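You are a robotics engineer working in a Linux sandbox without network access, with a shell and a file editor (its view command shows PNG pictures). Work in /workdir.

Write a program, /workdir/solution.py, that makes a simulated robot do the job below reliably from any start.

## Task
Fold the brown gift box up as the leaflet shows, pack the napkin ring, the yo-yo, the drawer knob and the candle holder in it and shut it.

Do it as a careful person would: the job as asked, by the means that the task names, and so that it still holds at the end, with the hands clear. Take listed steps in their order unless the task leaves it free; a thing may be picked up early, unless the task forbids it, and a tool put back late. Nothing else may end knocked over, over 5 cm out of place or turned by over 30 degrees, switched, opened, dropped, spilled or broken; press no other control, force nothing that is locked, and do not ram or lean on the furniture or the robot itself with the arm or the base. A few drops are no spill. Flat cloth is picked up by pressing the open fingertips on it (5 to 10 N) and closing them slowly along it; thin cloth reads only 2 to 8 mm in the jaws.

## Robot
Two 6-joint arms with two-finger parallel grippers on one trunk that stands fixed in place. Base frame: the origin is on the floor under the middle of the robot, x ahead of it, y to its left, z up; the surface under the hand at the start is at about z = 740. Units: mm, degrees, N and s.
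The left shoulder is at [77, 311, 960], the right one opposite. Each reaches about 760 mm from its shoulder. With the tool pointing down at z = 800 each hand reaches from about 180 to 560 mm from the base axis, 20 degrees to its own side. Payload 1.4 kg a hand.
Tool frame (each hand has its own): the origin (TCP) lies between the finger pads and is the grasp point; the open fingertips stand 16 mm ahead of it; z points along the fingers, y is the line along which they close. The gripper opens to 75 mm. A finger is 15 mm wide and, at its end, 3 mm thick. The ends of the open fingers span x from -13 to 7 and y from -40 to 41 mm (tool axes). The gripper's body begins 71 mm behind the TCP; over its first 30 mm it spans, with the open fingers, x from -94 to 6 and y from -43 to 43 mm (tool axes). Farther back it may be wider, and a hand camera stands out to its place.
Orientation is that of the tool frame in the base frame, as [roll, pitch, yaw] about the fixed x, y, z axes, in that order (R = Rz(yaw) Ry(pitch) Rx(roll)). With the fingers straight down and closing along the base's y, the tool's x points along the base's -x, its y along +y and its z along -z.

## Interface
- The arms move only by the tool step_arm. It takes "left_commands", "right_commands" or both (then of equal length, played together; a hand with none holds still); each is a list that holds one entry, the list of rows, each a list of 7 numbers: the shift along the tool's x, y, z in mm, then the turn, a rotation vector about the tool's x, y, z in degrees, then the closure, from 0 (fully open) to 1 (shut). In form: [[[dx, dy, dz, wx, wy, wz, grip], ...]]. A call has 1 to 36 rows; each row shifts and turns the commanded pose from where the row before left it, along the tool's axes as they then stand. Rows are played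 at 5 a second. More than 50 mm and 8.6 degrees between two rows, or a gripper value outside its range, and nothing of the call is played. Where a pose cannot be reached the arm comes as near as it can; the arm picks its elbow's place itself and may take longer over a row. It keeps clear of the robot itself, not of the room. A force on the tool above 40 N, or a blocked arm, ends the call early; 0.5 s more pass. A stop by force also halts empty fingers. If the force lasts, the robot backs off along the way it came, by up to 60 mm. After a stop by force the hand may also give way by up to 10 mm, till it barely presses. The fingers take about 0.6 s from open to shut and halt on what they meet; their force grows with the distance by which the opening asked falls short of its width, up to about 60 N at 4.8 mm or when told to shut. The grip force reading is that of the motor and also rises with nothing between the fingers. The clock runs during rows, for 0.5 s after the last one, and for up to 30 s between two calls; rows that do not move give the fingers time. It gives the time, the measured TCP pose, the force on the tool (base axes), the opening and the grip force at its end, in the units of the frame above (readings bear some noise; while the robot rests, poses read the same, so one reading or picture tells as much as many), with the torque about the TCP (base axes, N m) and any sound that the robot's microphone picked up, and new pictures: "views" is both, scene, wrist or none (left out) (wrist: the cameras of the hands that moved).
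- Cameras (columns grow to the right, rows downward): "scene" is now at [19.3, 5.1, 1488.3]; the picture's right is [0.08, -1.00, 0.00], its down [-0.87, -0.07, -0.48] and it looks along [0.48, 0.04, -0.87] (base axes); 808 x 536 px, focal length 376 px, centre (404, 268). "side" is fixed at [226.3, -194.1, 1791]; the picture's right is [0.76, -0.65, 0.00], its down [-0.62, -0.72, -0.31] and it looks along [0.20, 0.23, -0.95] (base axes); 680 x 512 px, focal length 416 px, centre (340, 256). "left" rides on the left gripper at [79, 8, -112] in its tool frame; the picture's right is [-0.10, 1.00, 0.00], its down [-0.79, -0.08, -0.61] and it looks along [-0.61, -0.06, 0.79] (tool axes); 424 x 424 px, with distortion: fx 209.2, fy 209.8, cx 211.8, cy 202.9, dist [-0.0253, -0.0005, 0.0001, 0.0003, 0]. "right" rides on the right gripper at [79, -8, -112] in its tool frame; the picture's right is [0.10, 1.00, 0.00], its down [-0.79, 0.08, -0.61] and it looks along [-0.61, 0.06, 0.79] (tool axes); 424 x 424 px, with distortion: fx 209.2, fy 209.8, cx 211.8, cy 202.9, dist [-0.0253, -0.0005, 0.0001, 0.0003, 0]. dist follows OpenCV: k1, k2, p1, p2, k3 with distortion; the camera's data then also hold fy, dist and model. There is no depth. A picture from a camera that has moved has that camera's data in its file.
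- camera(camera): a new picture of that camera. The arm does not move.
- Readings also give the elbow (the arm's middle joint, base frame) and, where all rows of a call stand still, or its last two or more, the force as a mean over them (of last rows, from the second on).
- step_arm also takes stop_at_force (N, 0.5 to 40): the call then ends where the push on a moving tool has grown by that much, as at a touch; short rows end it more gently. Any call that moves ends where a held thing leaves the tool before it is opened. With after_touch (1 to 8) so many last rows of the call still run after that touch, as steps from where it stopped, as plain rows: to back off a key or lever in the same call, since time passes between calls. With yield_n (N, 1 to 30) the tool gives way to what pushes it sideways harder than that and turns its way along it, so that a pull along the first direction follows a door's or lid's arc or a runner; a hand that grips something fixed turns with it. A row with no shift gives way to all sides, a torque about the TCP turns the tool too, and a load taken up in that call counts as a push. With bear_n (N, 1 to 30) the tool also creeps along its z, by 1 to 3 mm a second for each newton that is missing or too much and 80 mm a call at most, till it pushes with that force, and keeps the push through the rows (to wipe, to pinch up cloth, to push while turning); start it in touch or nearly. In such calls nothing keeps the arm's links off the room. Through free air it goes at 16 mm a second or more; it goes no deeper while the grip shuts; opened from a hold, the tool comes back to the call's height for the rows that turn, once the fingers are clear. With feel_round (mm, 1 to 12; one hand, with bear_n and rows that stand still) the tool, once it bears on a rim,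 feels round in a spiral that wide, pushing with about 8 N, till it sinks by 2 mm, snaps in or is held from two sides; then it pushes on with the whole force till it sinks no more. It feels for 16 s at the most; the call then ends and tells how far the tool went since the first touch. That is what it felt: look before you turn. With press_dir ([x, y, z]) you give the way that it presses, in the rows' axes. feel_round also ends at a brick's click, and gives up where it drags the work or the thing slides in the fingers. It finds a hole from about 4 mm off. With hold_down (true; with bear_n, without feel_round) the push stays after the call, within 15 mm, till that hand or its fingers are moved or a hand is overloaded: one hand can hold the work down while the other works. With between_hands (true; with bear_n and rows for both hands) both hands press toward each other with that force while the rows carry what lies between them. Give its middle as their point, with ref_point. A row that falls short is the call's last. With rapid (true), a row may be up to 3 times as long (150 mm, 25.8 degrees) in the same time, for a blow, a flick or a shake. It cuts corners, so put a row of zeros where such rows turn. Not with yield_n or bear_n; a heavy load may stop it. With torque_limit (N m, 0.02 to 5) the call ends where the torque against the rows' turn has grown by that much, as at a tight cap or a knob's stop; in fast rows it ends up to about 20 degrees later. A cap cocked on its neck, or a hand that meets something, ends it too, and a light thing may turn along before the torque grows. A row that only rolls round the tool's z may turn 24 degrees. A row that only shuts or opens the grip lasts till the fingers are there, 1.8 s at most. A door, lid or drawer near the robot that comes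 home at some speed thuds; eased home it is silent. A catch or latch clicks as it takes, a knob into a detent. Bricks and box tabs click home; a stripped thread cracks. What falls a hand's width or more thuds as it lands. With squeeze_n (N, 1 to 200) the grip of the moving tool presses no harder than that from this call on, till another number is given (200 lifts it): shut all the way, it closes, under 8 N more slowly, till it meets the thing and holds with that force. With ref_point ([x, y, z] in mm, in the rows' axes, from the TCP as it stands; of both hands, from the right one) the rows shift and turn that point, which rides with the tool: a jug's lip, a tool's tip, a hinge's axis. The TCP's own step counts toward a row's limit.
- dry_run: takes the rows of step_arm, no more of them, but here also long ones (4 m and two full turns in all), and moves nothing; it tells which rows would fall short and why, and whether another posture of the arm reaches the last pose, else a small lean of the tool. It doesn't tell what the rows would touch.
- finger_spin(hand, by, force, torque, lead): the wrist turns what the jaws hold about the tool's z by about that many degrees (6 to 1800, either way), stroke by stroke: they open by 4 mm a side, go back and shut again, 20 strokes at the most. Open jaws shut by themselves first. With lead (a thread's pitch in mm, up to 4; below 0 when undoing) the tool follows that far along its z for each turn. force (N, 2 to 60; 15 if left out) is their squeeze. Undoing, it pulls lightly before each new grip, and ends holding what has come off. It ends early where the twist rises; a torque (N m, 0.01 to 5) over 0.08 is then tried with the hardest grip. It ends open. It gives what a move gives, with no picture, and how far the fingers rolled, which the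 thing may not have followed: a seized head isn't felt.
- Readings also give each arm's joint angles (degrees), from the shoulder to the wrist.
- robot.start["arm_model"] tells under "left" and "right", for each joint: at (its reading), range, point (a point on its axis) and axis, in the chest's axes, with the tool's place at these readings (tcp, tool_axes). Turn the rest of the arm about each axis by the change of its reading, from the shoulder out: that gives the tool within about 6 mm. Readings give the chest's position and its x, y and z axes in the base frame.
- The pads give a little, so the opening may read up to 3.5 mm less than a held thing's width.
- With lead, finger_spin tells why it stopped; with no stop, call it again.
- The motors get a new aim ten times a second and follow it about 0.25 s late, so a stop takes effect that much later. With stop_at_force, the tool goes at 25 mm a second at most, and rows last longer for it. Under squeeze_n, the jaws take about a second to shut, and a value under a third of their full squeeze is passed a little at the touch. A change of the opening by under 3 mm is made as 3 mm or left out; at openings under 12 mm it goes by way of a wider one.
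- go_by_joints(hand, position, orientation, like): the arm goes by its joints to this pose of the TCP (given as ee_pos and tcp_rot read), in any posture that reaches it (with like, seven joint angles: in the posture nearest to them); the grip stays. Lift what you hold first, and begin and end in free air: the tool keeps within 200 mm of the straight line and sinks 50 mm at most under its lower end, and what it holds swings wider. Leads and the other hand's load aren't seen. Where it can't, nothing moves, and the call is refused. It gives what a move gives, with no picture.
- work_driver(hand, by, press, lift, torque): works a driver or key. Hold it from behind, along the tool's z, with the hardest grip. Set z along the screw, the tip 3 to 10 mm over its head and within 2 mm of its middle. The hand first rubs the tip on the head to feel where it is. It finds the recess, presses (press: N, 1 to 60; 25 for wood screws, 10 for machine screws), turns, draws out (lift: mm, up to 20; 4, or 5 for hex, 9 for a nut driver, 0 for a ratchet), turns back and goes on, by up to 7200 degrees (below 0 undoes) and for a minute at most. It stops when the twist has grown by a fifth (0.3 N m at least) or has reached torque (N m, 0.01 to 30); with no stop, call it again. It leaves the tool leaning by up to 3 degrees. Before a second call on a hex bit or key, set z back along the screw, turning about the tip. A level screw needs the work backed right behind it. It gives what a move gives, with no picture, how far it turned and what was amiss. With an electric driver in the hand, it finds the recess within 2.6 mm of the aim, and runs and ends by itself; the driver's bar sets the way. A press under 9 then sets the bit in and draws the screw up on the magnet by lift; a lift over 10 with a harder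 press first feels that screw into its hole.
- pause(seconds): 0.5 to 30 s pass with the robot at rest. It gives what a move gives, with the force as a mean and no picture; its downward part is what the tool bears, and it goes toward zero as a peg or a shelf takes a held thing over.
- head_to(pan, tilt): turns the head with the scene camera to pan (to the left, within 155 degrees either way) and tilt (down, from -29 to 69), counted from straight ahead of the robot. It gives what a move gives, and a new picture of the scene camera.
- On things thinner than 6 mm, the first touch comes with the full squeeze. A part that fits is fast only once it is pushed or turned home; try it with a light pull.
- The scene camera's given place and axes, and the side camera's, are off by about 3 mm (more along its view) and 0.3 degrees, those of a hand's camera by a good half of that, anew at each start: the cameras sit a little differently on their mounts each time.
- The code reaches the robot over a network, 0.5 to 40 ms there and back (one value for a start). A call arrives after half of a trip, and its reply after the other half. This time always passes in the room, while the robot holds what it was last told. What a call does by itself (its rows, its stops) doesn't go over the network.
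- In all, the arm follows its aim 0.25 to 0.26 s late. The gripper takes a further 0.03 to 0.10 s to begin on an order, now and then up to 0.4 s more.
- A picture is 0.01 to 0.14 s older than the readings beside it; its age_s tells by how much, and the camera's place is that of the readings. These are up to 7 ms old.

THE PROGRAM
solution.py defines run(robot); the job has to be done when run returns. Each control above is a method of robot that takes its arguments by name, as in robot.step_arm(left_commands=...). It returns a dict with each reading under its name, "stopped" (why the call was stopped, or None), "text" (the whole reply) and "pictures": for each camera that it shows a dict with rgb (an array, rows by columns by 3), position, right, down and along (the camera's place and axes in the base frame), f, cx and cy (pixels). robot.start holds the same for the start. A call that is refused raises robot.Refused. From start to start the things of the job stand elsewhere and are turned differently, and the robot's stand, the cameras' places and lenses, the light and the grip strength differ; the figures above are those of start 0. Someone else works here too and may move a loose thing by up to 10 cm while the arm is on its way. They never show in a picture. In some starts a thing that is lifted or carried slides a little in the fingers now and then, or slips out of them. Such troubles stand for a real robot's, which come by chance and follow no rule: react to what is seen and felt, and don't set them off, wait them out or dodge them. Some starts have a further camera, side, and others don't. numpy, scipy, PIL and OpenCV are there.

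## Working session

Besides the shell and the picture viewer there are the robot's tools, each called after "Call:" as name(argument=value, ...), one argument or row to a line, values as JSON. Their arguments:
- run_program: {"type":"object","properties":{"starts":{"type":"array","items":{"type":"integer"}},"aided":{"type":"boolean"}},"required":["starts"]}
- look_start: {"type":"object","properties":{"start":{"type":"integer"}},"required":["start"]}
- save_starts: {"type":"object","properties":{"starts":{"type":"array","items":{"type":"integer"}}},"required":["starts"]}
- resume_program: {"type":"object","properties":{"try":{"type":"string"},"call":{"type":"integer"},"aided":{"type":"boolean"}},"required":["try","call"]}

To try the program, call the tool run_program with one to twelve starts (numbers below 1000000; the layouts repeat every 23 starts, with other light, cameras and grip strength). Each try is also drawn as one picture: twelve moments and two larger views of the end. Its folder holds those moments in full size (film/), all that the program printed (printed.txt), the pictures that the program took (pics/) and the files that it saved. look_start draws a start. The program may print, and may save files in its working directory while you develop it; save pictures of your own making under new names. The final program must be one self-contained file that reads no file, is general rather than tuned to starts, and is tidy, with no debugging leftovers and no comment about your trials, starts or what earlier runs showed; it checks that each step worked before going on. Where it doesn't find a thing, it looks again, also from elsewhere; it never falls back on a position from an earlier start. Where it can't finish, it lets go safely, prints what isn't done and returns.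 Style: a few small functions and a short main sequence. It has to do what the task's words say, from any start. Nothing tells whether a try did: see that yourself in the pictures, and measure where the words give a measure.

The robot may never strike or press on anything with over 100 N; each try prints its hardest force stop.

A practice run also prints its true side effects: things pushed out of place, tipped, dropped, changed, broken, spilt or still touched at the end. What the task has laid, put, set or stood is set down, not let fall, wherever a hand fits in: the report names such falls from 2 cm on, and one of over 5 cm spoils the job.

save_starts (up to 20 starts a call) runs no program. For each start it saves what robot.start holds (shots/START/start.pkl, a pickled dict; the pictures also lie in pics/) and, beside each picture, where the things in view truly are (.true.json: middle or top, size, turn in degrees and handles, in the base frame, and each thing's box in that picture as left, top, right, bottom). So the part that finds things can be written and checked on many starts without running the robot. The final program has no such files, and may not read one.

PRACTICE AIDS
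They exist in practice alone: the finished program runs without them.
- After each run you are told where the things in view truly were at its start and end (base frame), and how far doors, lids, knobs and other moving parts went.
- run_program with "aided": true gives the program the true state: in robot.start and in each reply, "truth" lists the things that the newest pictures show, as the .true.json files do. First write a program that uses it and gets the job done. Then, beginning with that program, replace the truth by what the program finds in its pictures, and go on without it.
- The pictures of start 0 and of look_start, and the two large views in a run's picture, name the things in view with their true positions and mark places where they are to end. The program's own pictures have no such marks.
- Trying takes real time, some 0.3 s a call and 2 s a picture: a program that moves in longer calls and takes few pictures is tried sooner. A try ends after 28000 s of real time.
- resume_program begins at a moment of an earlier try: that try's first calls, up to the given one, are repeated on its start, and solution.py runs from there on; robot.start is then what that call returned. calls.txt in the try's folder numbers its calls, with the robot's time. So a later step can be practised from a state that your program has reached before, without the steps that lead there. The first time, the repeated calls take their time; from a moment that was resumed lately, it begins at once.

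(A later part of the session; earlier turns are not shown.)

Call:
run_program(
  starts=[122,123,124,125,126,127,128,129,130,131,132,133],
)

```text
start 122: the program ran to its end; ended at 1223 s after 664 calls; force stops 0; side effects: none; picture: runs/139_start122/film.png
truly, at the start (base frame, mm): brown gift box middle [462.0, -139.0, 741.0], turned -79.0 degrees; napkin ring middle [344.0, 166.0, 754.0], turned 171.0 degrees; brown gift box inside top [463.0, -139.0, 743.0], turned -79.0 degrees; yo-yo middle [488.0, 110.0, 754.0], turned -29.0 degrees; drawer knob middle [591.0, -323.0, 753.0], turned 5.0 degrees; candle holder middle [499.0, -349.0, 753.0], turned -103.0 degrees; brown gift box left front ear middle [354.0, -45.0, 741.0], turned to -0.0 degrees (shut 90.0, open 0.0); brown gift box left side middle [439.0, -28.0, 741.0], turned to 0.0 degrees (shut 90.0, open 0.0); brown gift box inner wall middle [329.0, -166.0, 741.0], turned to 0.0 degrees (shut 90.0, open 0.0); brown gift box wall top middle [354.0, -161.0, 741.0], turned to -0.0 degrees (shut 90.0, open 0.0); brown gift box front wall middle [379.0, -156.0, 741.0], turned to -0.0 degrees (shut 90.0, open 0.0); brown gift box left back ear middle [521.0, -11.0, 741.0], turned to 0.0 degrees (shut 90.0, open 0.0); brown gift box right front ear middle [399.0, -268.0, 741.0], turned to -0.0 degrees (shut 90.0, open 0.0); brown gift box back wall middle [544.0, -123.0, 741.0], turned to -0.0 degrees (shut 90.0, open 0.0); brown gift box left lid wing middle [604.0, -5.0, 741.0], turned to 0.0 degrees (shut 90.0, open 0.0); brown gift box right side middle [484.0, -251.0, 741.0], turned to 0.0 degrees (shut 90.0, open 0.0)
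truly, at the end (base frame, mm): brown gift box middle [341.0, -11.0, 741.0], turned -179.0 degrees; brown gift box inside top [341.0, -12.0, 743.0], turned -179.0 degrees; yo-yo middle [290.0, -24.0, 757.0], turned 15.0 degrees; drawer knob middle [384.0, 10.0, 756.0], turned -81.0 degrees; candle holder middle [365.0, -29.0, 756.0], turned -145.0 degrees; brown gift box back wall middle [342.0, -73.0, 764.0], turned to 87.2 degrees (shut 90.0, open 0.0); brown gift box right back ear middle [276.0, -70.0, 764.0], turned to 89.3 degrees (shut 90.0, open 0.0); brown gift box wall top middle [340.0, 48.0, 787.0], turned to 89.9 degrees (shut 90.0, open 0.0); brown gift box front wall middle [340.0, 51.0, 764.0], turned to 89.3 degrees (shut 90.0, open 0.0); brown gift box right front ear middle [277.0, 47.0, 764.0], turned to 89.6 degrees (shut 90.0, open 0.0); brown gift box left back ear middle [408.0, -68.0, 764.0], turned to 89.3 degrees (shut 90.0, open 0.0); brown gift box inner wall middle [340.0, 44.0, 764.0], turned to 89.2 degrees (shut 90.0, open 0.0); brown gift box lid flap middle [340.0, 40.0, 768.0], turned to 86.6 degrees (shut 90.0, open 0.0); brown gift box left front ear middle [403.0, 49.0, 764.0], turned to 89.6 degrees (shut 90.0, open 0.0); brown gift box lid middle [341.0, -18.0, 786.0], turned to 92.9 degrees (shut 90.0, open 0.0); brown gift box right lid wing middle [258.0, -16.0, 770.0], turned to 102.7 degrees (shut 90.0, open 0.0)
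truly, parts that move: brown gift box left front ear turns from 90 (shut) to 0 (open) degrees: -0 at the start, -16.9 to 161.7 on the way, 89.6 at the end; brown gift box left side turns from 90 (shut) to 0 (open) degrees: 0 at the start, -0.1 to 142.3 on the way, 89.2 at the end; brown gift box inner wall turns from 90 (shut) to 0 (open) degrees: 0 at the start, 0 to 109.1 on the way, 89.2 at the end; brown gift box wall top turns from 90 (shut) to 0 (open) degrees: -0 at the start, -0.1 to 93.5 on the way, 89.9 at the end; brown gift box front wall turns from 90 (shut) to 0 (open) degrees: -0 at the start, -0 to 90.2 on the way, 89.3 at the end; brown gift box left back ear turns from 90 (shut) to 0 (open) degrees: 0 at the start, -16.9 to 169.6 on the way, 89.3 at the end; brown gift box right front ear turns from 90 (shut) to 0 (open) degrees: -0 at the start, -9.5 to 163.6 on the way, 89.6 at the end; brown gift box back wall turns from 90 (shut) to 0 (open) degrees: -0 at the start, -0.2 to 90.6 on the way, 87.2 at the end
The box is folded, packed and shut.

start 123: the program ran to its end; ended at 1156 s after 613 calls; force stops 0; side effects: none; picture: runs/139_start123/film.png
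truly, at the start (base frame, mm): brown gift box middle [331.0, 11.0, 741.0], turned -94.0 degrees; napkin ring middle [407.0, 230.0, 754.0], turned -12.0 degrees; brown gift box inside top [333.0, 11.0, 743.0], turned -94.0 degrees; yo-yo middle [282.0, 300.0, 754.0], turned 101.0 degrees; drawer knob middle [238.0, -162.0, 753.0], turned 57.0 degrees; candle holder middle [342.0, -235.0, 753.0], turned 2.0 degrees; brown gift box right side middle [324.0, -103.0, 741.0], turned to 0.0 degrees (shut 90.0, open 0.0); brown gift box left side middle [338.0, 125.0, 741.0], turned to 0.0 degrees (shut 90.0, open 0.0); brown gift box right front ear middle [237.0, -97.0, 741.0], turned to -0.0 degrees (shut 90.0, open 0.0); brown gift box right back ear middle [407.0, -108.0, 741.0], turned to 0.0 degrees (shut 90.0, open 0.0); brown gift box left back ear middle [422.0, 120.0, 741.0], turned to 0.0 degrees (shut 90.0, open 0.0); brown gift box left front ear middle [252.0, 131.0, 741.0], turned to -0.0 degrees (shut 90.0, open 0.0); brown gift box front wall middle [247.0, 17.0, 741.0], turned to -0.0 degrees (shut 90.0, open 0.0); brown gift box back wall middle [415.0, 6.0, 741.0], turned to -0.0 degrees (shut 90.0, open 0.0); brown gift box wall top middle [221.0, 18.0, 741.0], turned to -0.0 degrees (shut 90.0, open 0.0); brown gift box inner wall middle [196.0, 20.0, 741.0], turned to 0.0 degrees (shut 90.0, open 0.0)
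truly, at the end (base frame, mm): brown gift box middle [338.0, -12.0, 741.0], turned -179.0 degrees; napkin ring middle [324.0, 6.0, 757.0], turned -65.0 degrees; brown gift box inside top [338.0, -13.0, 743.0], turned -179.0 degrees; yo-yo middle [284.0, -30.0, 757.0], turned 179.0 degrees; drawer knob middle [384.0, 6.0, 756.0], turned -1.0 degrees; candle holder middle [359.0, -36.0, 756.0], turned -46.0 degrees; box leaflet middle [653.0, 390.0, 873.0], turned -82.0 degrees; brown gift box back wall middle [339.0, -74.0, 764.0], turned to 87.5 degrees (shut 90.0, open 0.0); brown gift box right back ear middle [273.0, -71.0, 764.0], turned to 89.5 degrees (shut 90.0, open 0.0); brown gift box wall top middle [337.0, 47.0, 787.0], turned to 90.4 degrees (shut 90.0, open 0.0); brown gift box left back ear middle [405.0, -69.0, 764.0], turned to 89.5 degrees (shut 90.0, open 0.0); brown gift box front wall middle [337.0, 50.0, 764.0], turned to 89.3 degrees (shut 90.0, open 0.0); brown gift box right front ear middle [274.0, 46.0, 764.0], turned to 89.6 degrees (shut 90.0, open 0.0); brown gift box inner wall middle [337.0, 43.0, 764.0], turned to 88.7 degrees (shut 90.0, open 0.0); brown gift box left front ear middle [400.0, 48.0, 764.0], turned to 89.6 degrees (shut 90.0, open 0.0); brown gift box lid flap middle [337.0, 38.0, 762.0], turned to 83.7 degrees (shut 90.0, open 0.0)
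truly, parts that move: brown gift box right side turns from 90 (shut) to 0 (open) degrees: 0 at the start, -0.1 to 140.7 on the way, 89.8 at the end; brown gift box left side turns from 90 (shut) to 0 (open) degrees: 0 at the start, -0.1 to 142.3 on the way, 89.2 at the end; brown gift box right front ear turns from 90 (shut) to 0 (open) degrees: -0 at the start, -12.8 to 161.6 on the way, 89.6 at the end; brown gift box right back ear turns from 90 (shut) to 0 (open) degrees: 0 at the start, -12.8 to 164.6 on the way, 89.5 at the end; brown gift box left back ear turns from 90 (shut) to 0 (open) degrees: 0 at the start, -16.7 to 168.1 on the way, 89.5 at the end; brown gift box left front ear turns from 90 (shut) to 0 (open) degrees: -0 at the start, -16.7 to 161.6 on the way, 89.6 at the end; brown gift box front wall turns from 90 (shut) to 0 (open) degrees: -0 at the start, -0 to 89.9 on the way, 89.3 at the end; brown gift box back wall turns from 90 (shut) to 0 (open) degrees: -0 at the start, -0.2 to 90.6 on the way, 87.5 at the end
The box is folded, packed and shut.

start 124: the program ran to its end; ended at 1364 s after 745 calls; force stops 0; side effects: none; picture: runs/139_start124/film.png
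truly, at the start (base frame, mm): brown gift box middle [408.0, -135.0, 741.0], turned -64.0 degrees; napkin ring middle [454.0, 169.0, 754.0], turned 12.0 degrees; brown gift box inside top [409.0, -134.0, 743.0], turned -64.0 degrees; yo-yo middle [358.0, 172.0, 754.0], turned 93.0 degrees; drawer knob middle [327.0, -356.0, 753.0], turned -112.0 degrees; candle holder middle [425.0, -428.0, 753.0], turned -164.0 degrees; brown gift box left front ear middle [280.0, -70.0, 741.0], turned to -0.0 degrees (shut 90.0, open 0.0); brown gift box left side middle [358.0, -32.0, 741.0], turned to 0.0 degrees (shut 90.0, open 0.0); brown gift box inner wall middle [286.0, -194.0, 741.0], turned to 0.0 degrees (shut 90.0, open 0.0); brown gift box left back ear middle [433.0, 4.0, 741.0], turned to 0.0 degrees (shut 90.0, open 0.0); brown gift box wall top middle [309.0, -183.0, 741.0], turned to -0.0 degrees (shut 90.0, open 0.0); brown gift box right front ear middle [379.0, -276.0, 741.0], turned to -0.0 degrees (shut 90.0, open 0.0); brown gift box front wall middle [332.0, -172.0, 741.0], turned to -0.0 degrees (shut 90.0, open 0.0); brown gift box right side middle [457.0, -238.0, 741.0], turned to 0.0 degrees (shut 90.0, open 0.0); brown gift box back wall middle [484.0, -98.0, 741.0], turned to -0.0 degrees (shut 90.0, open 0.0); brown gift box left lid wing middle [512.0, 30.0, 741.0], turned to 0.0 degrees (shut 90.0, open 0.0)
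truly, at the end (base frame, mm): brown gift box middle [330.0, 56.0, 741.0], turned 19.0 degrees; napkin ring middle [355.0, 32.0, 757.0], turned 152.0 degrees; brown gift box inside top [330.0, 58.0, 743.0], turned 19.0 degrees; yo-yo middle [398.0, 50.0, 757.0], turned -43.0 degrees; drawer knob middle [299.0, 8.0, 756.0], turned 31.0 degrees; candle holder middle [306.0, 45.0, 756.0], turned -14.0 degrees; brown gift box lid flap middle [295.0, 161.0, 900.0], turned to 19.0 degrees (shut 90.0, open 0.0); brown gift box right lid wing middle [381.0, 168.0, 831.0], turned to 100.3 degrees (shut 90.0, open 0.0); brown gift box lid middle [296.0, 155.0, 826.0], turned to 41.3 degrees (shut 90.0, open 0.0); brown gift box left lid wing middle [222.0, 114.0, 831.0], turned to 102.6 degrees (shut 90.0, open 0.0); brown gift box back wall middle [305.0, 131.0, 756.0], turned to 39.8 degrees (shut 90.0, open 0.0); brown gift box right back ear middle [374.0, 133.0, 764.0], turned to 89.0 degrees (shut 90.0, open 0.0); brown gift box left back ear middle [249.0, 90.0, 764.0], turned to 88.5 degrees (shut 90.0, open 0.0); brown gift box right side middle [417.0, 86.0, 764.0], turned to 89.4 degrees (shut 90.0, open 0.0); brown gift box left side middle [244.0, 26.0, 764.0], turned to 89.7 degrees (shut 90.0, open 0.0); brown gift box left front ear middle [290.0, -20.0, 764.0], turned to 89.6 degrees (shut 90.0, open 0.0)
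truly, parts that move: brown gift box left front ear turns from 90 (shut) to 0 (open) degrees: -0 at the start, -18.6 to 160.5 on the way, 89.6 at the end; brown gift box left side turns from 90 (shut) to 0 (open) degrees: 0 at the start, -0.1 to 143 on the way, 89.7 at the end; brown gift box inner wall turns from 90 (shut) to 0 (open) degrees: 0 at the start, 0 to 108.5 on the way, 86.8 at the end; brown gift box left back ear turns from 90 (shut) to 0 (open) degrees: 0 at the start, -18.6 to 168 on the way, 88.5 at the end; brown gift box wall top turns from 90 (shut) to 0 (open) degrees: -0 at the start, -0.1 to 97.6 on the way, 92.3 at the end; brown gift box right front ear turns from 90 (shut) to 0 (open) degrees: -0 at the start, -7.8 to 161.3 on the way, 89.6 at the end; brown gift box front wall turns from 90 (shut) to 0 (open) degrees: -0 at the start, -0 to 90.7 on the way, 89.4 at the end; brown gift box right side turns from 90 (shut) to 0 (open) degrees: 0 at the start, -0.1 to 138.2 on the way, 89.4 at the end
Stopped: the box is not to be seen. Not done: shutting the lid.

start 125: the program ran to its end; ended at 1184 s after 618 calls; force stops 0; side effects: none; picture: runs/139_start125/film.png
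truly, at the start (base frame, mm): brown gift box middle [418.0, 91.0, 741.0], turned -111.0 degrees; napkin ring middle [473.0, 356.0, 754.0], turned -132.0 degrees; brown gift box inside top [420.0, 90.0, 743.0], turned -111.0 degrees; yo-yo middle [306.0, 279.0, 754.0], turned -171.0 degrees; drawer knob middle [349.0, -119.0, 753.0], turned -106.0 degrees; candle holder middle [442.0, -123.0, 753.0], turned -132.0 degrees; brown gift box left front ear middle [379.0, 229.0, 741.0], turned to -0.0 degrees (shut 90.0, open 0.0); brown gift box inner wall middle [292.0, 140.0, 741.0], turned to 0.0 degrees (shut 90.0, open 0.0); brown gift box wall top middle [315.0, 131.0, 741.0], turned to -0.0 degrees (shut 90.0, open 0.0); brown gift box front wall middle [340.0, 122.0, 741.0], turned to -0.0 degrees (shut 90.0, open 0.0); brown gift box left side middle [460.0, 197.0, 741.0], turned to 0.0 degrees (shut 90.0, open 0.0); brown gift box right front ear middle [296.0, 17.0, 741.0], turned to -0.0 degrees (shut 90.0, open 0.0); brown gift box left back ear middle [537.0, 166.0, 741.0], turned to 0.0 degrees (shut 90.0, open 0.0); brown gift box back wall middle [496.0, 60.0, 741.0], turned to -0.0 degrees (shut 90.0, open 0.0); brown gift box right side middle [376.0, -15.0, 741.0], turned to 0.0 degrees (shut 90.0, open 0.0); brown gift box left lid wing middle [610.0, 127.0, 741.0], turned to 0.0 degrees (shut 90.0, open 0.0)
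truly, at the end (base frame, mm): brown gift box middle [332.0, -15.0, 741.0], turned -179.0 degrees; napkin ring middle [320.0, -2.0, 757.0], turned 173.0 degrees; brown gift box inside top [332.0, -16.0, 743.0], turned -179.0 degrees; yo-yo middle [277.0, -24.0, 757.0], turned -126.0 degrees; drawer knob middle [375.0, 4.0, 756.0], turned -166.0 degrees; candle holder middle [352.0, -41.0, 756.0], turned -173.0 degrees; box leaflet middle [666.0, 426.0, 873.0], turned -79.0 degrees; brown gift box back wall middle [333.0, -77.0, 764.0], turned to 87.4 degrees (shut 90.0, open 0.0); brown gift box right back ear middle [266.0, -74.0, 764.0], turned to 89.4 degrees (shut 90.0, open 0.0); brown gift box left back ear middle [399.0, -72.0, 764.0], turned to 89.4 degrees (shut 90.0, open 0.0); brown gift box wall top middle [331.0, 44.0, 787.0], turned to 84.8 degrees (shut 90.0, open 0.0); brown gift box front wall middle [331.0, 47.0, 764.0], turned to 89.4 degrees (shut 90.0, open 0.0); brown gift box right front ear middle [268.0, 43.0, 764.0], turned to 89.6 degrees (shut 90.0, open 0.0); brown gift box inner wall middle [331.0, 40.0, 765.0], turned to 94.2 degrees (shut 90.0, open 0.0); brown gift box lid flap middle [331.0, 35.0, 764.0], turned to 84.7 degrees (shut 90.0, open 0.0); brown gift box left front ear middle [394.0, 44.0, 764.0], turned to 89.6 degrees (shut 90.0, open 0.0)
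truly, parts that move: brown gift box left front ear turns from 90 (shut) to 0 (open) degrees: -0 at the start, -17 to 163.4 on the way, 89.6 at the end; brown gift box inner wall turns from 90 (shut) to 0 (open) degrees: 0 at the start, 0 to 109.3 on the way, 94.2 at the end; brown gift box wall top turns from 90 (shut) to 0 (open) degrees: -0 at the start, -0.2 to 84.8 on the way, 84.8 at the end; brown gift box front wall turns from 90 (shut) to 0 (open) degrees: -0 at the start, -0 to 90.3 on the way, 89.4 at the end; brown gift box left side turns from 90 (shut) to 0 (open) degrees: 0 at the start, -0.1 to 142.4 on the way, 88.9 at the end; brown gift box right front ear turns from 90 (shut) to 0 (open) degrees: -0 at the start, -13.4 to 159.1 on the way, 89.6 at the end; brown gift box left back ear turns from 90 (shut) to 0 (open) degrees: 0 at the start, -17 to 167.5 on the way, 89.4 at the end; brown gift box back wall turns from 90 (shut) to 0 (open) degrees: -0 at the start, -0.2 to 90.6 on the way, 87.4 at the end
The box is folded, packed and shut.

start 126: the program ran to its end; ended at 1204 s after 665 calls; force stops 0; side effects: none; picture: runs/139_start126/film.png
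truly, at the start (base frame, mm): brown gift box middle [311.0, -63.0, 741.0], turned -62.0 degrees; napkin ring middle [501.0, 224.0, 754.0], turned 48.0 degrees; brown gift box inside top [312.0, -62.0, 743.0], turned -62.0 degrees; yo-yo middle [214.0, 181.0, 754.0], turned 46.0 degrees; drawer knob middle [299.0, -266.0, 753.0], turned 71.0 degrees; candle holder middle [237.0, -376.0, 753.0], turned 147.0 degrees; brown gift box left side middle [257.0, 38.0, 741.0], turned to 0.0 degrees (shut 90.0, open 0.0); brown gift box left back ear middle [330.0, 77.0, 741.0], turned to 0.0 degrees (shut 90.0, open 0.0); brown gift box left front ear middle [180.0, -4.0, 741.0], turned to -0.0 degrees (shut 90.0, open 0.0); brown gift box right front ear middle [288.0, -204.0, 741.0], turned to -0.0 degrees (shut 90.0, open 0.0); brown gift box right side middle [365.0, -164.0, 741.0], turned to 0.0 degrees (shut 90.0, open 0.0); brown gift box front wall middle [236.0, -103.0, 741.0], turned to -0.0 degrees (shut 90.0, open 0.0); brown gift box wall top middle [214.0, -115.0, 741.0], turned to -0.0 degrees (shut 90.0, open 0.0); brown gift box left lid wing middle [408.0, 107.0, 741.0], turned to 0.0 degrees (shut 90.0, open 0.0); brown gift box back wall middle [385.0, -23.0, 741.0], turned to -0.0 degrees (shut 90.0, open 0.0); brown gift box inner wall middle [191.0, -127.0, 741.0], turned to 0.0 degrees (shut 90.0, open 0.0)
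truly, at the end (base frame, mm): brown gift box middle [341.0, -15.0, 741.0], turned -179.0 degrees; napkin ring middle [328.0, 0.0, 757.0], turned -5.0 degrees; brown gift box inside top [341.0, -16.0, 743.0], turned -179.0 degrees; yo-yo middle [288.0, -27.0, 757.0], turned 92.0 degrees; drawer knob middle [382.0, 2.0, 756.0], turned 12.0 degrees; box leaflet middle [675.0, 330.0, 873.0], turned -82.0 degrees; brown gift box back wall middle [341.0, -77.0, 764.0], turned to 87.4 degrees (shut 90.0, open 0.0); brown gift box right back ear middle [275.0, -74.0, 764.0], turned to 89.6 degrees (shut 90.0, open 0.0); brown gift box wall top middle [340.0, 44.0, 787.0], turned to 84.0 degrees (shut 90.0, open 0.0); brown gift box left back ear middle [408.0, -72.0, 764.0], turned to 89.6 degrees (shut 90.0, open 0.0); brown gift box front wall middle [340.0, 47.0, 764.0], turned to 89.4 degrees (shut 90.0, open 0.0); brown gift box right front ear middle [277.0, 43.0, 764.0], turned to 89.6 degrees (shut 90.0, open 0.0); brown gift box inner wall middle [340.0, 40.0, 765.0], turned to 95.1 degrees (shut 90.0, open 0.0); brown gift box lid flap middle [340.0, 36.0, 763.0], turned to 84.3 degrees (shut 90.0, open 0.0); brown gift box left front ear middle [403.0, 44.0, 764.0], turned to 89.6 degrees (shut 90.0, open 0.0); brown gift box lid middle [341.0, -22.0, 784.0], turned to 95.3 degrees (shut 90.0, open 0.0)
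truly, parts that move: brown gift box left side turns from 90 (shut) to 0 (open) degrees: 0 at the start, -0.1 to 142.1 on the way, 88.8 at the end; brown gift box left back ear turns from 90 (shut) to 0 (open) degrees: 0 at the start, -16.2 to 167.8 on the way, 89.6 at the end; brown gift box left front ear turns from 90 (shut) to 0 (open) degrees: -0 at the start, -16.2 to 163.9 on the way, 89.6 at the end; brown gift box right front ear turns from 90 (shut) to 0 (open) degrees: -0 at the start, -14.2 to 161.2 on the way, 89.6 at the end; brown gift box right side turns from 90 (shut) to 0 (open) degrees: 0 at the start, -0.1 to 141.2 on the way, 89.7 at the end; brown gift box front wall turns from 90 (shut) to 0 (open) degrees: -0 at the start, -0 to 90.6 on the way, 89.4 at the end; brown gift box wall top turns from 90 (shut) to 0 (open) degrees: -0 at the start, -0.1 to 84.2 on the way, 84 at the end; brown gift box left lid wing turns from 90 (shut) to 0 (open) degrees: 0 at the start, 0 to 172 on the way, 102.4 at the end
Trouble: an arm was stopped
The box is folded, packed and shut.

start 127: the program ran to its end; ended at 1258 s after 677 calls; force stops 0; side effects: none; picture: runs/139_start127/film.png
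truly, at the start (base frame, mm): brown gift box middle [280.0, 52.0, 741.0], turned -119.0 degrees; napkin ring middle [295.0, 262.0, 754.0], turned -172.0 degrees; brown gift box inside top [281.0, 51.0, 743.0], turned -119.0 degrees; yo-yo middle [206.0, 269.0, 754.0], turned 16.0 degrees; drawer knob middle [192.0, -165.0, 753.0], turned -90.0 degrees; candle holder middle [376.0, -268.0, 753.0], turned 165.0 degrees; brown gift box right back ear middle [298.0, -89.0, 741.0], turned to 0.0 degrees (shut 90.0, open 0.0); brown gift box right lid wing middle [375.0, -120.0, 741.0], turned to 0.0 degrees (shut 90.0, open 0.0); brown gift box back wall middle [354.0, 11.0, 741.0], turned to -0.0 degrees (shut 90.0, open 0.0); brown gift box left side middle [335.0, 151.0, 741.0], turned to 0.0 degrees (shut 90.0, open 0.0); brown gift box right side middle [225.0, -48.0, 741.0], turned to 0.0 degrees (shut 90.0, open 0.0); brown gift box lid middle [423.0, -28.0, 741.0], turned to -0.0 degrees (shut 90.0, open 0.0); brown gift box left front ear middle [259.0, 193.0, 741.0], turned to -0.0 degrees (shut 90.0, open 0.0); brown gift box left back ear middle [408.0, 111.0, 741.0], turned to 0.0 degrees (shut 90.0, open 0.0); brown gift box lid flap middle [488.0, -64.0, 741.0], turned to 0.0 degrees (shut 90.0, open 0.0); brown gift box left lid wing middle [475.0, 61.0, 741.0], turned to 0.0 degrees (shut 90.0, open 0.0)
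truly, at the end (base frame, mm): brown gift box middle [351.0, 4.0, 741.0], turned 180.0 degrees; napkin ring middle [337.0, 23.0, 757.0], turned 134.0 degrees; brown gift box inside top [351.0, 3.0, 743.0], turned 180.0 degrees; yo-yo middle [300.0, -7.0, 757.0], turned 57.0 degrees; drawer knob middle [392.0, 25.0, 756.0], turned -154.0 degrees; candle holder middle [375.0, -14.0, 756.0], turned 120.0 degrees; brown gift box wall top middle [351.0, 63.0, 786.0], turned to 91.8 degrees (shut 90.0, open 0.0); brown gift box front wall middle [351.0, 66.0, 764.0], turned to 89.3 degrees (shut 90.0, open 0.0); brown gift box back wall middle [351.0, -58.0, 764.0], turned to 87.4 degrees (shut 90.0, open 0.0); brown gift box right back ear middle [285.0, -54.0, 764.0], turned to 89.4 degrees (shut 90.0, open 0.0); brown gift box inner wall middle [351.0, 59.0, 764.0], turned to 87.3 degrees (shut 90.0, open 0.0); brown gift box lid flap middle [351.0, 55.0, 765.0], turned to 85.1 degrees (shut 90.0, open 0.0); brown gift box left front ear middle [414.0, 62.0, 764.0], turned to 89.6 degrees (shut 90.0, open 0.0); brown gift box left back ear middle [417.0, -54.0, 764.0], turned to 89.4 degrees (shut 90.0, open 0.0); box leaflet middle [719.0, 371.0, 873.0], turned -79.0 degrees; brown gift box lid middle [351.0, -3.0, 785.0], turned to 94.4 degrees (shut 90.0, open 0.0)
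truly, parts that move: brown gift box right back ear turns from 90 (shut) to 0 (open) degrees: 0 at the start, -14.5 to 164.1 on the way, 89.4 at the end; brown gift box right lid wing turns from 90 (shut) to 0 (open) degrees: 0 at the start, 0 to 172 on the way, 99.8 at the end; brown gift box back wall turns from 90 (shut) to 0 (open) degrees: -0 at the start, -0.2 to 90.6 on the way, 87.4 at the end; brown gift box left side turns from 90 (shut) to 0 (open) degrees: 0 at the start, -0.1 to 142.4 on the way, 89.3 at the end; brown gift box right side turns from 90 (shut) to 0 (open) degrees: 0 at the start, -0.1 to 141.6 on the way, 89.5 at the end; brown gift box lid turns from 90 (shut) to 0 (open) degrees: -0 at the start, -0.6 to 94.4 on the way, 94.4 at the end; brown gift box left front ear turns from 90 (shut) to 0 (open) degrees: -0 at the start, -17.1 to 161.1 on the way, 89.6 at the end; brown gift box left back ear turns from 90 (shut) to 0 (open) degrees: 0 at the start, -17 to 167.3 on the way, 89.4 at the end
Trouble: a thing is no longer where it was
The box is folded, packed and shut.

start 128: the program ran to its end; ended at 169 s after 105 calls; force stops 0; side effects: gift box right side is still touched; gift box left side is still touched; picture: runs/139_start128/film.png
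truly, at the start (base frame, mm): brown gift box middle [426.0, -241.0, 741.0], turned 86.0 degrees; napkin ring middle [550.0, -31.0, 754.0], turned 88.0 degrees; brown gift box inside top [425.0, -241.0, 743.0], turned 86.0 degrees; yo-yo middle [536.0, 98.0, 754.0], turned 177.0 degrees; drawer knob middle [673.0, -316.0, 753.0], turned 163.0 degrees; candle holder middle [380.0, -447.0, 753.0], turned -84.0 degrees; brown gift box left back ear middle [334.0, -348.0, 741.0], turned to 0.0 degrees (shut 90.0, open 0.0); brown gift box back wall middle [342.0, -235.0, 741.0], turned to -0.0 degrees (shut 90.0, open 0.0); brown gift box left lid wing middle [253.0, -332.0, 741.0], turned to 0.0 degrees (shut 90.0, open 0.0); brown gift box lid middle [264.0, -229.0, 741.0], turned to -0.0 degrees (shut 90.0, open 0.0); brown gift box left side middle [418.0, -355.0, 741.0], turned to 0.0 degrees (shut 90.0, open 0.0); brown gift box lid flap middle [189.0, -223.0, 741.0], turned to -0.0 degrees (shut 90.0, open 0.0); brown gift box right back ear middle [352.0, -121.0, 741.0], turned to 0.0 degrees (shut 90.0, open 0.0); brown gift box right lid wing middle [269.0, -125.0, 741.0], turned to 0.0 degrees (shut 90.0, open 0.0); brown gift box left front ear middle [504.0, -361.0, 741.0], turned to -0.0 degrees (shut 90.0, open 0.0); brown gift box front wall middle [510.0, -247.0, 741.0], turned to -0.0 degrees (shut 90.0, open 0.0)
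truly, at the end (base frame, mm): brown gift box middle [379.0, -89.0, 741.0], turned 131.0 degrees; napkin ring middle [435.0, 286.0, 754.0], turned 120.0 degrees; brown gift box inside top [378.0, -90.0, 743.0], turned 131.0 degrees; yo-yo middle [357.0, 288.0, 754.0], turned -163.0 degrees; drawer knob middle [508.0, -470.0, 753.0], turned 145.0 degrees; candle holder middle [380.0, -447.0, 753.0], turned -84.0 degrees; brown gift box right side middle [304.0, -3.0, 741.0], turned to -0.1 degrees (shut 90.0, open 0.0); brown gift box left back ear middle [390.0, -230.0, 742.0], turned to 0.7 degrees (shut 90.0, open 0.0); brown gift box left side middle [454.0, -176.0, 741.0], turned to -0.0 degrees (shut 90.0, open 0.0); brown gift box right front ear middle [370.0, 54.0, 742.0], turned to 0.4 degrees (shut 90.0, open 0.0); brown gift box right back ear middle [241.0, -58.0, 742.0], turned to 1.1 degrees (shut 90.0, open 0.0); brown gift box left lid wing middle [321.0, -276.0, 742.0], turned to 0.0 degrees (shut 90.0, open 0.0); brown gift box back wall middle [315.0, -145.0, 741.0], turned to 0.0 degrees (shut 90.0, open 0.0); brown gift box left front ear middle [519.0, -119.0, 742.0], turned to 0.1 degrees (shut 90.0, open 0.0); brown gift box front wall middle [443.0, -34.0, 742.0], turned to 0.0 degrees (shut 90.0, open 0.0); brown gift box wall top middle [462.0, -17.0, 742.0], turned to 0.0 degrees (shut 90.0, open 0.0)
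truly, parts that move: brown gift box left back ear turns from 90 (shut) to 0 (open) degrees: 0 at the start, 0 to 0.7 on the way, 0.7 at the end; brown gift box back wall turns from 90 (shut) to 0 (open) degrees: -0 at the start, -0 to -0 on the way, 0 at the end; brown gift box left lid wing turns from 90 (shut) to 0 (open) degrees: 0 at the start, 0 to 0.1 on the way, 0 at the end; brown gift box lid turns from 90 (shut) to 0 (open) degrees: -0 at the start, -0 to -0 on the way, -0 at the end; brown gift box left side turns from 90 (shut) to 0 (open) degrees: 0 at the start, -0.1 to 0 on the way, -0 at the end; brown gift box lid flap turns from 90 (shut) to 0 (open) degrees: -0 at the start, -0 to -0 on the way, -0 at the end; brown gift box right back ear turns from 90 (shut) to 0 (open) degrees: 0 at the start, 0 to 1.1 on the way, 1.1 at the end; brown gift box right lid wing turns from 90 (shut) to 0 (open) degrees: 0 at the start, 0 to 0 on the way, 0 at the end
Trouble: an arm was stopped
Stopped: the hands cannot get clear. Not done: laying the blank out, raising the sides, turning the ears in, locking the front wall, folding the lid's wings and flap, packing the things, shutting the lid.

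start 129: the program ran to its end; ended at 1194 s after 642 calls; force stops 0; side effects: none; picture: runs/139_start129/film.png
truly, at the start (base frame, mm): brown gift box middle [387.0, -31.0, 741.0], turned -119.0 degrees; napkin ring middle [293.0, -229.0, 754.0], turned -51.0 degrees; brown gift box inside top [389.0, -32.0, 743.0], turned -119.0 degrees; yo-yo middle [253.0, 168.0, 754.0], turned -18.0 degrees; drawer knob middle [326.0, -345.0, 753.0], turned 6.0 degrees; candle holder middle [450.0, -303.0, 753.0], turned 127.0 degrees; brown gift box inner wall middle [269.0, 35.0, 741.0], turned to 0.0 degrees (shut 90.0, open 0.0); brown gift box wall top middle [291.0, 23.0, 741.0], turned to -0.0 degrees (shut 90.0, open 0.0); brown gift box front wall middle [314.0, 10.0, 741.0], turned to -0.0 degrees (shut 90.0, open 0.0); brown gift box left front ear middle [367.0, 111.0, 741.0], turned to -0.0 degrees (shut 90.0, open 0.0); brown gift box right front ear middle [256.0, -88.0, 741.0], turned to -0.0 degrees (shut 90.0, open 0.0); brown gift box left side middle [443.0, 69.0, 741.0], turned to 0.0 degrees (shut 90.0, open 0.0); brown gift box right side middle [332.0, -130.0, 741.0], turned to 0.0 degrees (shut 90.0, open 0.0); brown gift box right back ear middle [405.0, -171.0, 741.0], turned to 0.0 degrees (shut 90.0, open 0.0); brown gift box back wall middle [461.0, -72.0, 741.0], turned to -0.0 degrees (shut 90.0, open 0.0); brown gift box right lid wing middle [482.0, -202.0, 741.0], turned to 0.0 degrees (shut 90.0, open 0.0)
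truly, at the end (base frame, mm): brown gift box middle [339.0, -14.0, 741.0], turned -178.0 degrees; napkin ring middle [324.0, 5.0, 757.0], turned -104.0 degrees; brown gift box inside top [339.0, -16.0, 743.0], turned -178.0 degrees; yo-yo middle [289.0, -30.0, 757.0], turned 27.0 degrees; drawer knob middle [376.0, 13.0, 756.0], turned -54.0 degrees; candle holder middle [363.0, -33.0, 756.0], turned 79.0 degrees; brown gift box back wall middle [341.0, -77.0, 764.0], turned to 87.5 degrees (shut 90.0, open 0.0); brown gift box right back ear middle [275.0, -75.0, 764.0], turned to 89.4 degrees (shut 90.0, open 0.0); brown gift box left back ear middle [407.0, -70.0, 764.0], turned to 89.5 degrees (shut 90.0, open 0.0); brown gift box wall top middle [337.0, 44.0, 786.0], turned to 90.8 degrees (shut 90.0, open 0.0); brown gift box front wall middle [337.0, 47.0, 764.0], turned to 89.3 degrees (shut 90.0, open 0.0); brown gift box right front ear middle [274.0, 42.0, 764.0], turned to 89.6 degrees (shut 90.0, open 0.0); brown gift box inner wall middle [337.0, 40.0, 764.0], turned to 88.3 degrees (shut 90.0, open 0.0); brown gift box left front ear middle [400.0, 46.0, 764.0], turned to 89.6 degrees (shut 90.0, open 0.0); brown gift box lid flap middle [337.0, 36.0, 762.0], turned to 83.7 degrees (shut 90.0, open 0.0); brown gift box lid middle [339.0, -21.0, 783.0], turned to 95.9 degrees (shut 90.0, open 0.0)
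truly, parts that move: brown gift box inner wall turns from 90 (shut) to 0 (open) degrees: 0 at the start, 0 to 108.8 on the way, 88.3 at the end; brown gift box wall top turns from 90 (shut) to 0 (open) degrees: -0 at the start, -0 to 97.6 on the way, 90.8 at the end; brown gift box front wall turns from 90 (shut) to 0 (open) degrees: -0 at the start, -0 to 90.5 on the way, 89.3 at the end; brown gift box left front ear turns from 90 (shut) to 0 (open) degrees: -0 at the start, -12.9 to 161.9 on the way, 89.6 at the end; brown gift box right front ear turns from 90 (shut) to 0 (open) degrees: -0 at the start, -11.5 to 160.2 on the way, 89.6 at the end; brown gift box left side turns from 90 (shut) to 0 (open) degrees: 0 at the start, -0.1 to 140.7 on the way, 89.1 at the end; brown gift box right side turns from 90 (shut) to 0 (open) degrees: 0 at the start, -0.1 to 140.1 on the way, 89.8 at the end; brown gift box right back ear turns from 90 (shut) to 0 (open) degrees: 0 at the start, -11.5 to 163.6 on the way, 89.4 at the end
The box is folded, packed and shut.

start 130: the program ran to its end; ended at 1231 s after 665 calls; force stops 0; side effects: none; picture: runs/139_start130/film.png
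truly, at the start (base frame, mm): brown gift box middle [348.0, -73.0, 741.0], turned -58.0 degrees; napkin ring middle [460.0, 213.0, 754.0], turned 16.0 degrees; brown gift box inside top [349.0, -72.0, 743.0], turned -58.0 degrees; yo-yo middle [300.0, 140.0, 754.0], turned -84.0 degrees; drawer knob middle [253.0, -382.0, 753.0], turned -121.0 degrees; candle holder middle [321.0, -287.0, 753.0], turned -94.0 degrees; brown gift box right front ear middle [335.0, -215.0, 741.0], turned to -0.0 degrees (shut 90.0, open 0.0); brown gift box right side middle [408.0, -169.0, 741.0], turned to 0.0 degrees (shut 90.0, open 0.0); brown gift box wall top middle [254.0, -131.0, 741.0], turned to -0.0 degrees (shut 90.0, open 0.0); brown gift box inner wall middle [233.0, -144.0, 741.0], turned to -0.0 degrees (shut 90.0, open 0.0); brown gift box front wall middle [276.0, -117.0, 741.0], turned to -0.0 degrees (shut 90.0, open 0.0); brown gift box right back ear middle [479.0, -125.0, 741.0], turned to 0.0 degrees (shut 90.0, open 0.0); brown gift box back wall middle [419.0, -28.0, 741.0], turned to -0.0 degrees (shut 90.0, open 0.0); brown gift box left front ear middle [214.0, -22.0, 741.0], turned to -0.0 degrees (shut 90.0, open 0.0); brown gift box left side middle [287.0, 24.0, 741.0], turned to 0.0 degrees (shut 90.0, open 0.0); brown gift box right lid wing middle [543.0, -72.0, 741.0], turned to 0.0 degrees (shut 90.0, open 0.0)
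truly, at the end (base frame, mm): brown gift box middle [349.0, 0.0, 741.0], turned -179.0 degrees; napkin ring middle [335.0, 13.0, 757.0], turned -37.0 degrees; brown gift box inside top [349.0, -2.0, 743.0], turned -179.0 degrees; yo-yo middle [297.0, -15.0, 757.0], turned -38.0 degrees; drawer knob middle [393.0, 15.0, 756.0], turned 175.0 degrees; candle holder middle [371.0, -23.0, 756.0], turned -145.0 degrees; box leaflet middle [674.0, 338.0, 873.0], turned -81.0 degrees; brown gift box wall top middle [348.0, 58.0, 787.0], turned to 82.9 degrees (shut 90.0, open 0.0); brown gift box back wall middle [350.0, -63.0, 764.0], turned to 87.2 degrees (shut 90.0, open 0.0); brown gift box right back ear middle [283.0, -59.0, 764.0], turned to 89.3 degrees (shut 90.0, open 0.0); brown gift box front wall middle [348.0, 62.0, 764.0], turned to 89.4 degrees (shut 90.0, open 0.0); brown gift box right front ear middle [285.0, 58.0, 764.0], turned to 89.6 degrees (shut 90.0, open 0.0); brown gift box inner wall middle [348.0, 55.0, 765.0], turned to 96.1 degrees (shut 90.0, open 0.0); brown gift box lid flap middle [349.0, 50.0, 770.0], turned to 87.5 degrees (shut 90.0, open 0.0); brown gift box left back ear middle [416.0, -58.0, 764.0], turned to 89.3 degrees (shut 90.0, open 0.0); brown gift box left front ear middle [412.0, 59.0, 764.0], turned to 89.6 degrees (shut 90.0, open 0.0)
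truly, parts that move: brown gift box right front ear turns from 90 (shut) to 0 (open) degrees: -0 at the start, -15.3 to 159.9 on the way, 89.6 at the end; brown gift box right side turns from 90 (shut) to 0 (open) degrees: 0 at the start, -0.1 to 141.9 on the way, 89 at the end; brown gift box wall top turns from 90 (shut) to 0 (open) degrees: -0 at the start, -0 to 82.9 on the way, 82.9 at the end; brown gift box inner wall turns from 90 (shut) to 0 (open) degrees: -0 at the start, -0 to 110.2 on the way, 96.1 at the end; brown gift box front wall turns from 90 (shut) to 0 (open) degrees: -0 at the start, -0 to 90.5 on the way, 89.4 at the end; brown gift box right back ear turns from 90 (shut) to 0 (open) degrees: 0 at the start, -15.3 to 165.2 on the way, 89.3 at the end; brown gift box back wall turns from 90 (shut) to 0 (open) degrees: -0 at the start, -0.2 to 90.6 on the way, 87.2 at the end; brown gift box left front ear turns from 90 (shut) to 0 (open) degrees: -0 at the start, -10.8 to 164.3 on the way, 89.6 at the end
The box is folded, packed and shut.

start 131: the program ran to its end; ended at 1167 s after 610 calls; force stops 0; side effects: none; picture: runs/139_start131/film.png
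truly, at the start (base frame, mm): brown gift box middle [463.0, 74.0, 741.0], turned -118.0 degrees; napkin ring middle [412.0, 336.0, 754.0], turned 176.0 degrees; brown gift box inside top [465.0, 74.0, 743.0], turned -118.0 degrees; yo-yo middle [466.0, 410.0, 754.0], turned -169.0 degrees; drawer knob middle [401.0, -128.0, 753.0], turned 152.0 degrees; candle holder middle [386.0, -265.0, 753.0], turned -125.0 degrees; brown gift box inner wall middle [344.0, 138.0, 741.0], turned to 0.0 degrees (shut 90.0, open 0.0); brown gift box wall top middle [366.0, 126.0, 741.0], turned to -0.0 degrees (shut 90.0, open 0.0); brown gift box right front ear middle [333.0, 15.0, 741.0], turned to -0.0 degrees (shut 90.0, open 0.0); brown gift box left front ear middle [440.0, 216.0, 741.0], turned to -0.0 degrees (shut 90.0, open 0.0); brown gift box right side middle [410.0, -26.0, 741.0], turned to 0.0 degrees (shut 90.0, open 0.0); brown gift box front wall middle [389.0, 114.0, 741.0], turned to -0.0 degrees (shut 90.0, open 0.0); brown gift box right back ear middle [483.0, -66.0, 741.0], turned to 0.0 degrees (shut 90.0, open 0.0); brown gift box left side middle [517.0, 175.0, 741.0], turned to 0.0 degrees (shut 90.0, open 0.0); brown gift box right lid wing middle [561.0, -95.0, 741.0], turned to 0.0 degrees (shut 90.0, open 0.0); brown gift box back wall middle [538.0, 35.0, 741.0], turned to -0.0 degrees (shut 90.0, open 0.0)
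truly, at the end (base frame, mm): brown gift box middle [346.0, 6.0, 741.0], turned -179.0 degrees; napkin ring middle [331.0, 24.0, 757.0], turned 122.0 degrees; brown gift box inside top [346.0, 4.0, 743.0], turned -179.0 degrees; yo-yo middle [291.0, -3.0, 757.0], turned -125.0 degrees; drawer knob middle [388.0, 25.0, 756.0], turned 87.0 degrees; candle holder middle [368.0, -18.0, 756.0], turned -179.0 degrees; brown gift box wall top middle [345.0, 64.0, 787.0], turned to 85.0 degrees (shut 90.0, open 0.0); brown gift box front wall middle [345.0, 67.0, 764.0], turned to 89.4 degrees (shut 90.0, open 0.0); brown gift box back wall middle [347.0, -57.0, 764.0], turned to 87.4 degrees (shut 90.0, open 0.0); brown gift box right front ear middle [282.0, 63.0, 764.0], turned to 89.6 degrees (shut 90.0, open 0.0); brown gift box right back ear middle [281.0, -54.0, 764.0], turned to 89.4 degrees (shut 90.0, open 0.0); brown gift box inner wall middle [345.0, 60.0, 765.0], turned to 94.0 degrees (shut 90.0, open 0.0); brown gift box lid flap middle [345.0, 56.0, 765.0], turned to 85.1 degrees (shut 90.0, open 0.0); brown gift box left front ear middle [408.0, 65.0, 764.0], turned to 89.6 degrees (shut 90.0, open 0.0); brown gift box left back ear middle [413.0, -52.0, 764.0], turned to 89.4 degrees (shut 90.0, open 0.0); brown gift box lid middle [346.0, -1.0, 785.0], turned to 94.5 degrees (shut 90.0, open 0.0)
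truly, parts that move: brown gift box inner wall turns from 90 (shut) to 0 (open) degrees: 0 at the start, 0 to 109.2 on the way, 94 at the end; brown gift box wall top turns from 90 (shut) to 0 (open) degrees: -0 at the start, -0.1 to 85 on the way, 85 at the end; brown gift box right front ear turns from 90 (shut) to 0 (open) degrees: -0 at the start, -15.7 to 161.9 on the way, 89.6 at the end; brown gift box left front ear turns from 90 (shut) to 0 (open) degrees: -0 at the start, -9.5 to 165.1 on the way, 89.6 at the end; brown gift box right side turns from 90 (shut) to 0 (open) degrees: 0 at the start, -0.1 to 141.9 on the way, 89.5 at the end; brown gift box front wall turns from 90 (shut) to 0 (open) degrees: -0 at the start, -0 to 90.6 on the way, 89.4 at the end; brown gift box right back ear turns from 90 (shut) to 0 (open) degrees: 0 at the start, -15.7 to 164.5 on the way, 89.4 at the end; brown gift box left side turns from 90 (shut) to 0 (open) degrees: 0 at the start, -0.1 to 139.2 on the way, 88.9 at the end
The box is folded, packed and shut.

start 132: the program ran to its end; ended at 1182 s after 643 calls; force stops 0; side effects: none; picture: runs/139_start132/film.png
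truly, at the start (base frame, mm): brown gift box middle [348.0, -22.0, 741.0], turned -79.0 degrees; napkin ring middle [430.0, 202.0, 754.0], turned -80.0 degrees; brown gift box inside top [350.0, -22.0, 743.0], turned -79.0 degrees; yo-yo middle [501.0, 291.0, 754.0], turned 0.0 degrees; drawer knob middle [362.0, -276.0, 753.0], turned -173.0 degrees; candle holder middle [403.0, -370.0, 753.0], turned -110.0 degrees; brown gift box right front ear middle [284.0, -150.0, 741.0], turned to -0.0 degrees (shut 90.0, open 0.0); brown gift box right side middle [369.0, -134.0, 741.0], turned to 0.0 degrees (shut 90.0, open 0.0); brown gift box front wall middle [265.0, -38.0, 741.0], turned to -0.0 degrees (shut 90.0, open 0.0); brown gift box wall top middle [240.0, -43.0, 741.0], turned to -0.0 degrees (shut 90.0, open 0.0); brown gift box inner wall middle [215.0, -47.0, 741.0], turned to -0.0 degrees (shut 90.0, open 0.0); brown gift box right back ear middle [451.0, -119.0, 741.0], turned to 0.0 degrees (shut 90.0, open 0.0); brown gift box back wall middle [431.0, -7.0, 741.0], turned to -0.0 degrees (shut 90.0, open 0.0); brown gift box left front ear middle [242.0, 74.0, 741.0], turned to -0.0 degrees (shut 90.0, open 0.0); brown gift box left side middle [327.0, 90.0, 741.0], turned to 0.0 degrees (shut 90.0, open 0.0); brown gift box right lid wing middle [530.0, -93.0, 741.0], turned to 0.0 degrees (shut 90.0, open 0.0)
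truly, at the end (base frame, mm): brown gift box middle [335.0, -10.0, 741.0], turned -179.0 degrees; napkin ring middle [323.0, 8.0, 757.0], turned -135.0 degrees; brown gift box inside top [336.0, -11.0, 743.0], turned -179.0 degrees; yo-yo middle [283.0, -23.0, 757.0], turned 48.0 degrees; drawer knob middle [377.0, 11.0, 756.0], turned 119.0 degrees; candle holder middle [356.0, -35.0, 756.0], turned -157.0 degrees; brown gift box back wall middle [336.0, -72.0, 764.0], turned to 87.5 degrees (shut 90.0, open 0.0); brown gift box right back ear middle [270.0, -69.0, 764.0], turned to 89.6 degrees (shut 90.0, open 0.0); box leaflet middle [691.0, 368.0, 873.0], turned -94.0 degrees; brown gift box wall top middle [335.0, 49.0, 787.0], turned to 89.8 degrees (shut 90.0, open 0.0); brown gift box left back ear middle [402.0, -68.0, 764.0], turned to 89.6 degrees (shut 90.0, open 0.0); brown gift box front wall middle [335.0, 52.0, 764.0], turned to 89.3 degrees (shut 90.0, open 0.0); brown gift box right front ear middle [272.0, 48.0, 764.0], turned to 89.6 degrees (shut 90.0, open 0.0); brown gift box inner wall middle [335.0, 45.0, 764.0], turned to 89.3 degrees (shut 90.0, open 0.0); brown gift box left front ear middle [398.0, 49.0, 764.0], turned to 89.6 degrees (shut 90.0, open 0.0); brown gift box lid flap middle [335.0, 40.0, 762.0], turned to 83.7 degrees (shut 90.0, open 0.0)
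truly, parts that move: brown gift box right front ear turns from 90 (shut) to 0 (open) degrees: -0 at the start, -10.4 to 160.7 on the way, 89.6 at the end; brown gift box right side turns from 90 (shut) to 0 (open) degrees: 0 at the start, -0.1 to 139.7 on the way, 89.8 at the end; brown gift box front wall turns from 90 (shut) to 0 (open) degrees: -0 at the start, -0 to 90.5 on the way, 89.3 at the end; brown gift box wall top turns from 90 (shut) to 0 (open) degrees: -0 at the start, -0 to 97.4 on the way, 89.8 at the end; brown gift box inner wall turns from 90 (shut) to 0 (open) degrees: -0 at the start, -0 to 108.8 on the way, 89.3 at the end; brown gift box right back ear turns from 90 (shut) to 0 (open) degrees: 0 at the start, -10.4 to 164 on the way, 89.6 at the end; brown gift box back wall turns from 90 (shut) to 0 (open) degrees: -0 at the start, -0.2 to 90.6 on the way, 87.5 at the end; brown gift box left front ear turns from 90 (shut) to 0 (open) degrees: -0 at the start, -15.8 to 162.3 on the way, 89.6 at the end
Trouble: a thing is no longer where it was
Trouble: the jaws missed a thing
The box is folded, packed and shut.

start 133: the program ran to its end; ended at 1239 s after 676 calls; force stops 0; side effects: none; picture: runs/139_start133/film.png
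truly, at the start (base frame, mm): brown gift box middle [424.0, -158.0, 741.0], turned -120.0 degrees; napkin ring middle [210.0, 73.0, 754.0], turned 123.0 degrees; brown gift box inside top [425.0, -159.0, 743.0], turned -120.0 degrees; yo-yo middle [400.0, 191.0, 754.0], turned 92.0 degrees; drawer knob middle [363.0, -372.0, 753.0], turned 76.0 degrees; candle holder middle [297.0, 33.0, 753.0], turned 59.0 degrees; brown gift box inner wall middle [306.0, -90.0, 741.0], turned to 0.0 degrees (shut 90.0, open 0.0); brown gift box left front ear middle [405.0, -16.0, 741.0], turned to -0.0 degrees (shut 90.0, open 0.0); brown gift box wall top middle [328.0, -103.0, 741.0], turned to -0.0 degrees (shut 90.0, open 0.0); brown gift box front wall middle [350.0, -116.0, 741.0], turned to -0.0 degrees (shut 90.0, open 0.0); brown gift box right front ear middle [292.0, -214.0, 741.0], turned to -0.0 degrees (shut 90.0, open 0.0); brown gift box right side middle [367.0, -257.0, 741.0], turned to 0.0 degrees (shut 90.0, open 0.0); brown gift box left side middle [480.0, -59.0, 741.0], turned to 0.0 degrees (shut 90.0, open 0.0); brown gift box right back ear middle [440.0, -298.0, 741.0], turned to 0.0 degrees (shut 90.0, open 0.0); brown gift box back wall middle [497.0, -200.0, 741.0], turned to -0.0 degrees (shut 90.0, open 0.0); brown gift box right lid wing middle [516.0, -330.0, 741.0], turned to 0.0 degrees (shut 90.0, open 0.0)
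truly, at the end (base frame, mm): brown gift box middle [336.0, -22.0, 741.0], turned -177.0 degrees; napkin ring middle [320.0, 0.0, 757.0], turned 47.0 degrees; brown gift box inside top [336.0, -23.0, 743.0], turned -177.0 degrees; drawer knob middle [375.0, 3.0, 756.0], turned 18.0 degrees; candle holder middle [362.0, -40.0, 756.0], turned 4.0 degrees; box leaflet middle [637.0, 353.0, 873.0], turned -75.0 degrees; brown gift box back wall middle [339.0, -84.0, 764.0], turned to 87.4 degrees (shut 90.0, open 0.0); brown gift box left back ear middle [405.0, -77.0, 764.0], turned to 89.5 degrees (shut 90.0, open 0.0); brown gift box wall top middle [333.0, 37.0, 787.0], turned to 90.4 degrees (shut 90.0, open 0.0); brown gift box lid middle [336.0, -29.0, 783.0], turned to 95.6 degrees (shut 90.0, open 0.0); brown gift box front wall middle [333.0, 40.0, 764.0], turned to 89.3 degrees (shut 90.0, open 0.0); brown gift box right front ear middle [270.0, 33.0, 764.0], turned to 89.6 degrees (shut 90.0, open 0.0); brown gift box inner wall middle [333.0, 33.0, 764.0], turned to 88.7 degrees (shut 90.0, open 0.0); brown gift box right side middle [245.0, -26.0, 764.0], turned to 89.7 degrees (shut 90.0, open 0.0); brown gift box left front ear middle [396.0, 40.0, 764.0], turned to 89.6 degrees (shut 90.0, open 0.0); brown gift box lid flap middle [333.0, 28.0, 762.0], turned to 83.9 degrees (shut 90.0, open 0.0)
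truly, parts that move: brown gift box inner wall turns from 90 (shut) to 0 (open) degrees: 0 at the start, 0 to 107.7 on the way, 88.7 at the end; brown gift box left front ear turns from 90 (shut) to 0 (open) degrees: -0 at the start, -16.2 to 165 on the way, 89.6 at the end; brown gift box wall top turns from 90 (shut) to 0 (open) degrees: -0 at the start, -0 to 97.5 on the way, 90.4 at the end; brown gift box front wall turns from 90 (shut) to 0 (open) degrees: -0 at the start, -0 to 90.6 on the way, 89.3 at the end; brown gift box right front ear turns from 90 (shut) to 0 (open) degrees: -0 at the start, -7.2 to 164.4 on the way, 89.6 at the end; brown gift box right side turns from 90 (shut) to 0 (open) degrees: 0 at the start, -0.1 to 138.1 on the way, 89.7 at the end; brown gift box left side turns from 90 (shut) to 0 (open) degrees: 0 at the start, -0.1 to 142.2 on the way, 89.2 at the end; brown gift box right back ear turns from 90 (shut) to 0 (open) degrees: 0 at the start, -7.1 to 167.4 on the way, 89.4 at the end
Trouble: an arm was stopped
Trouble: the jaws missed a thing
The box is folded, packed and shut.
```

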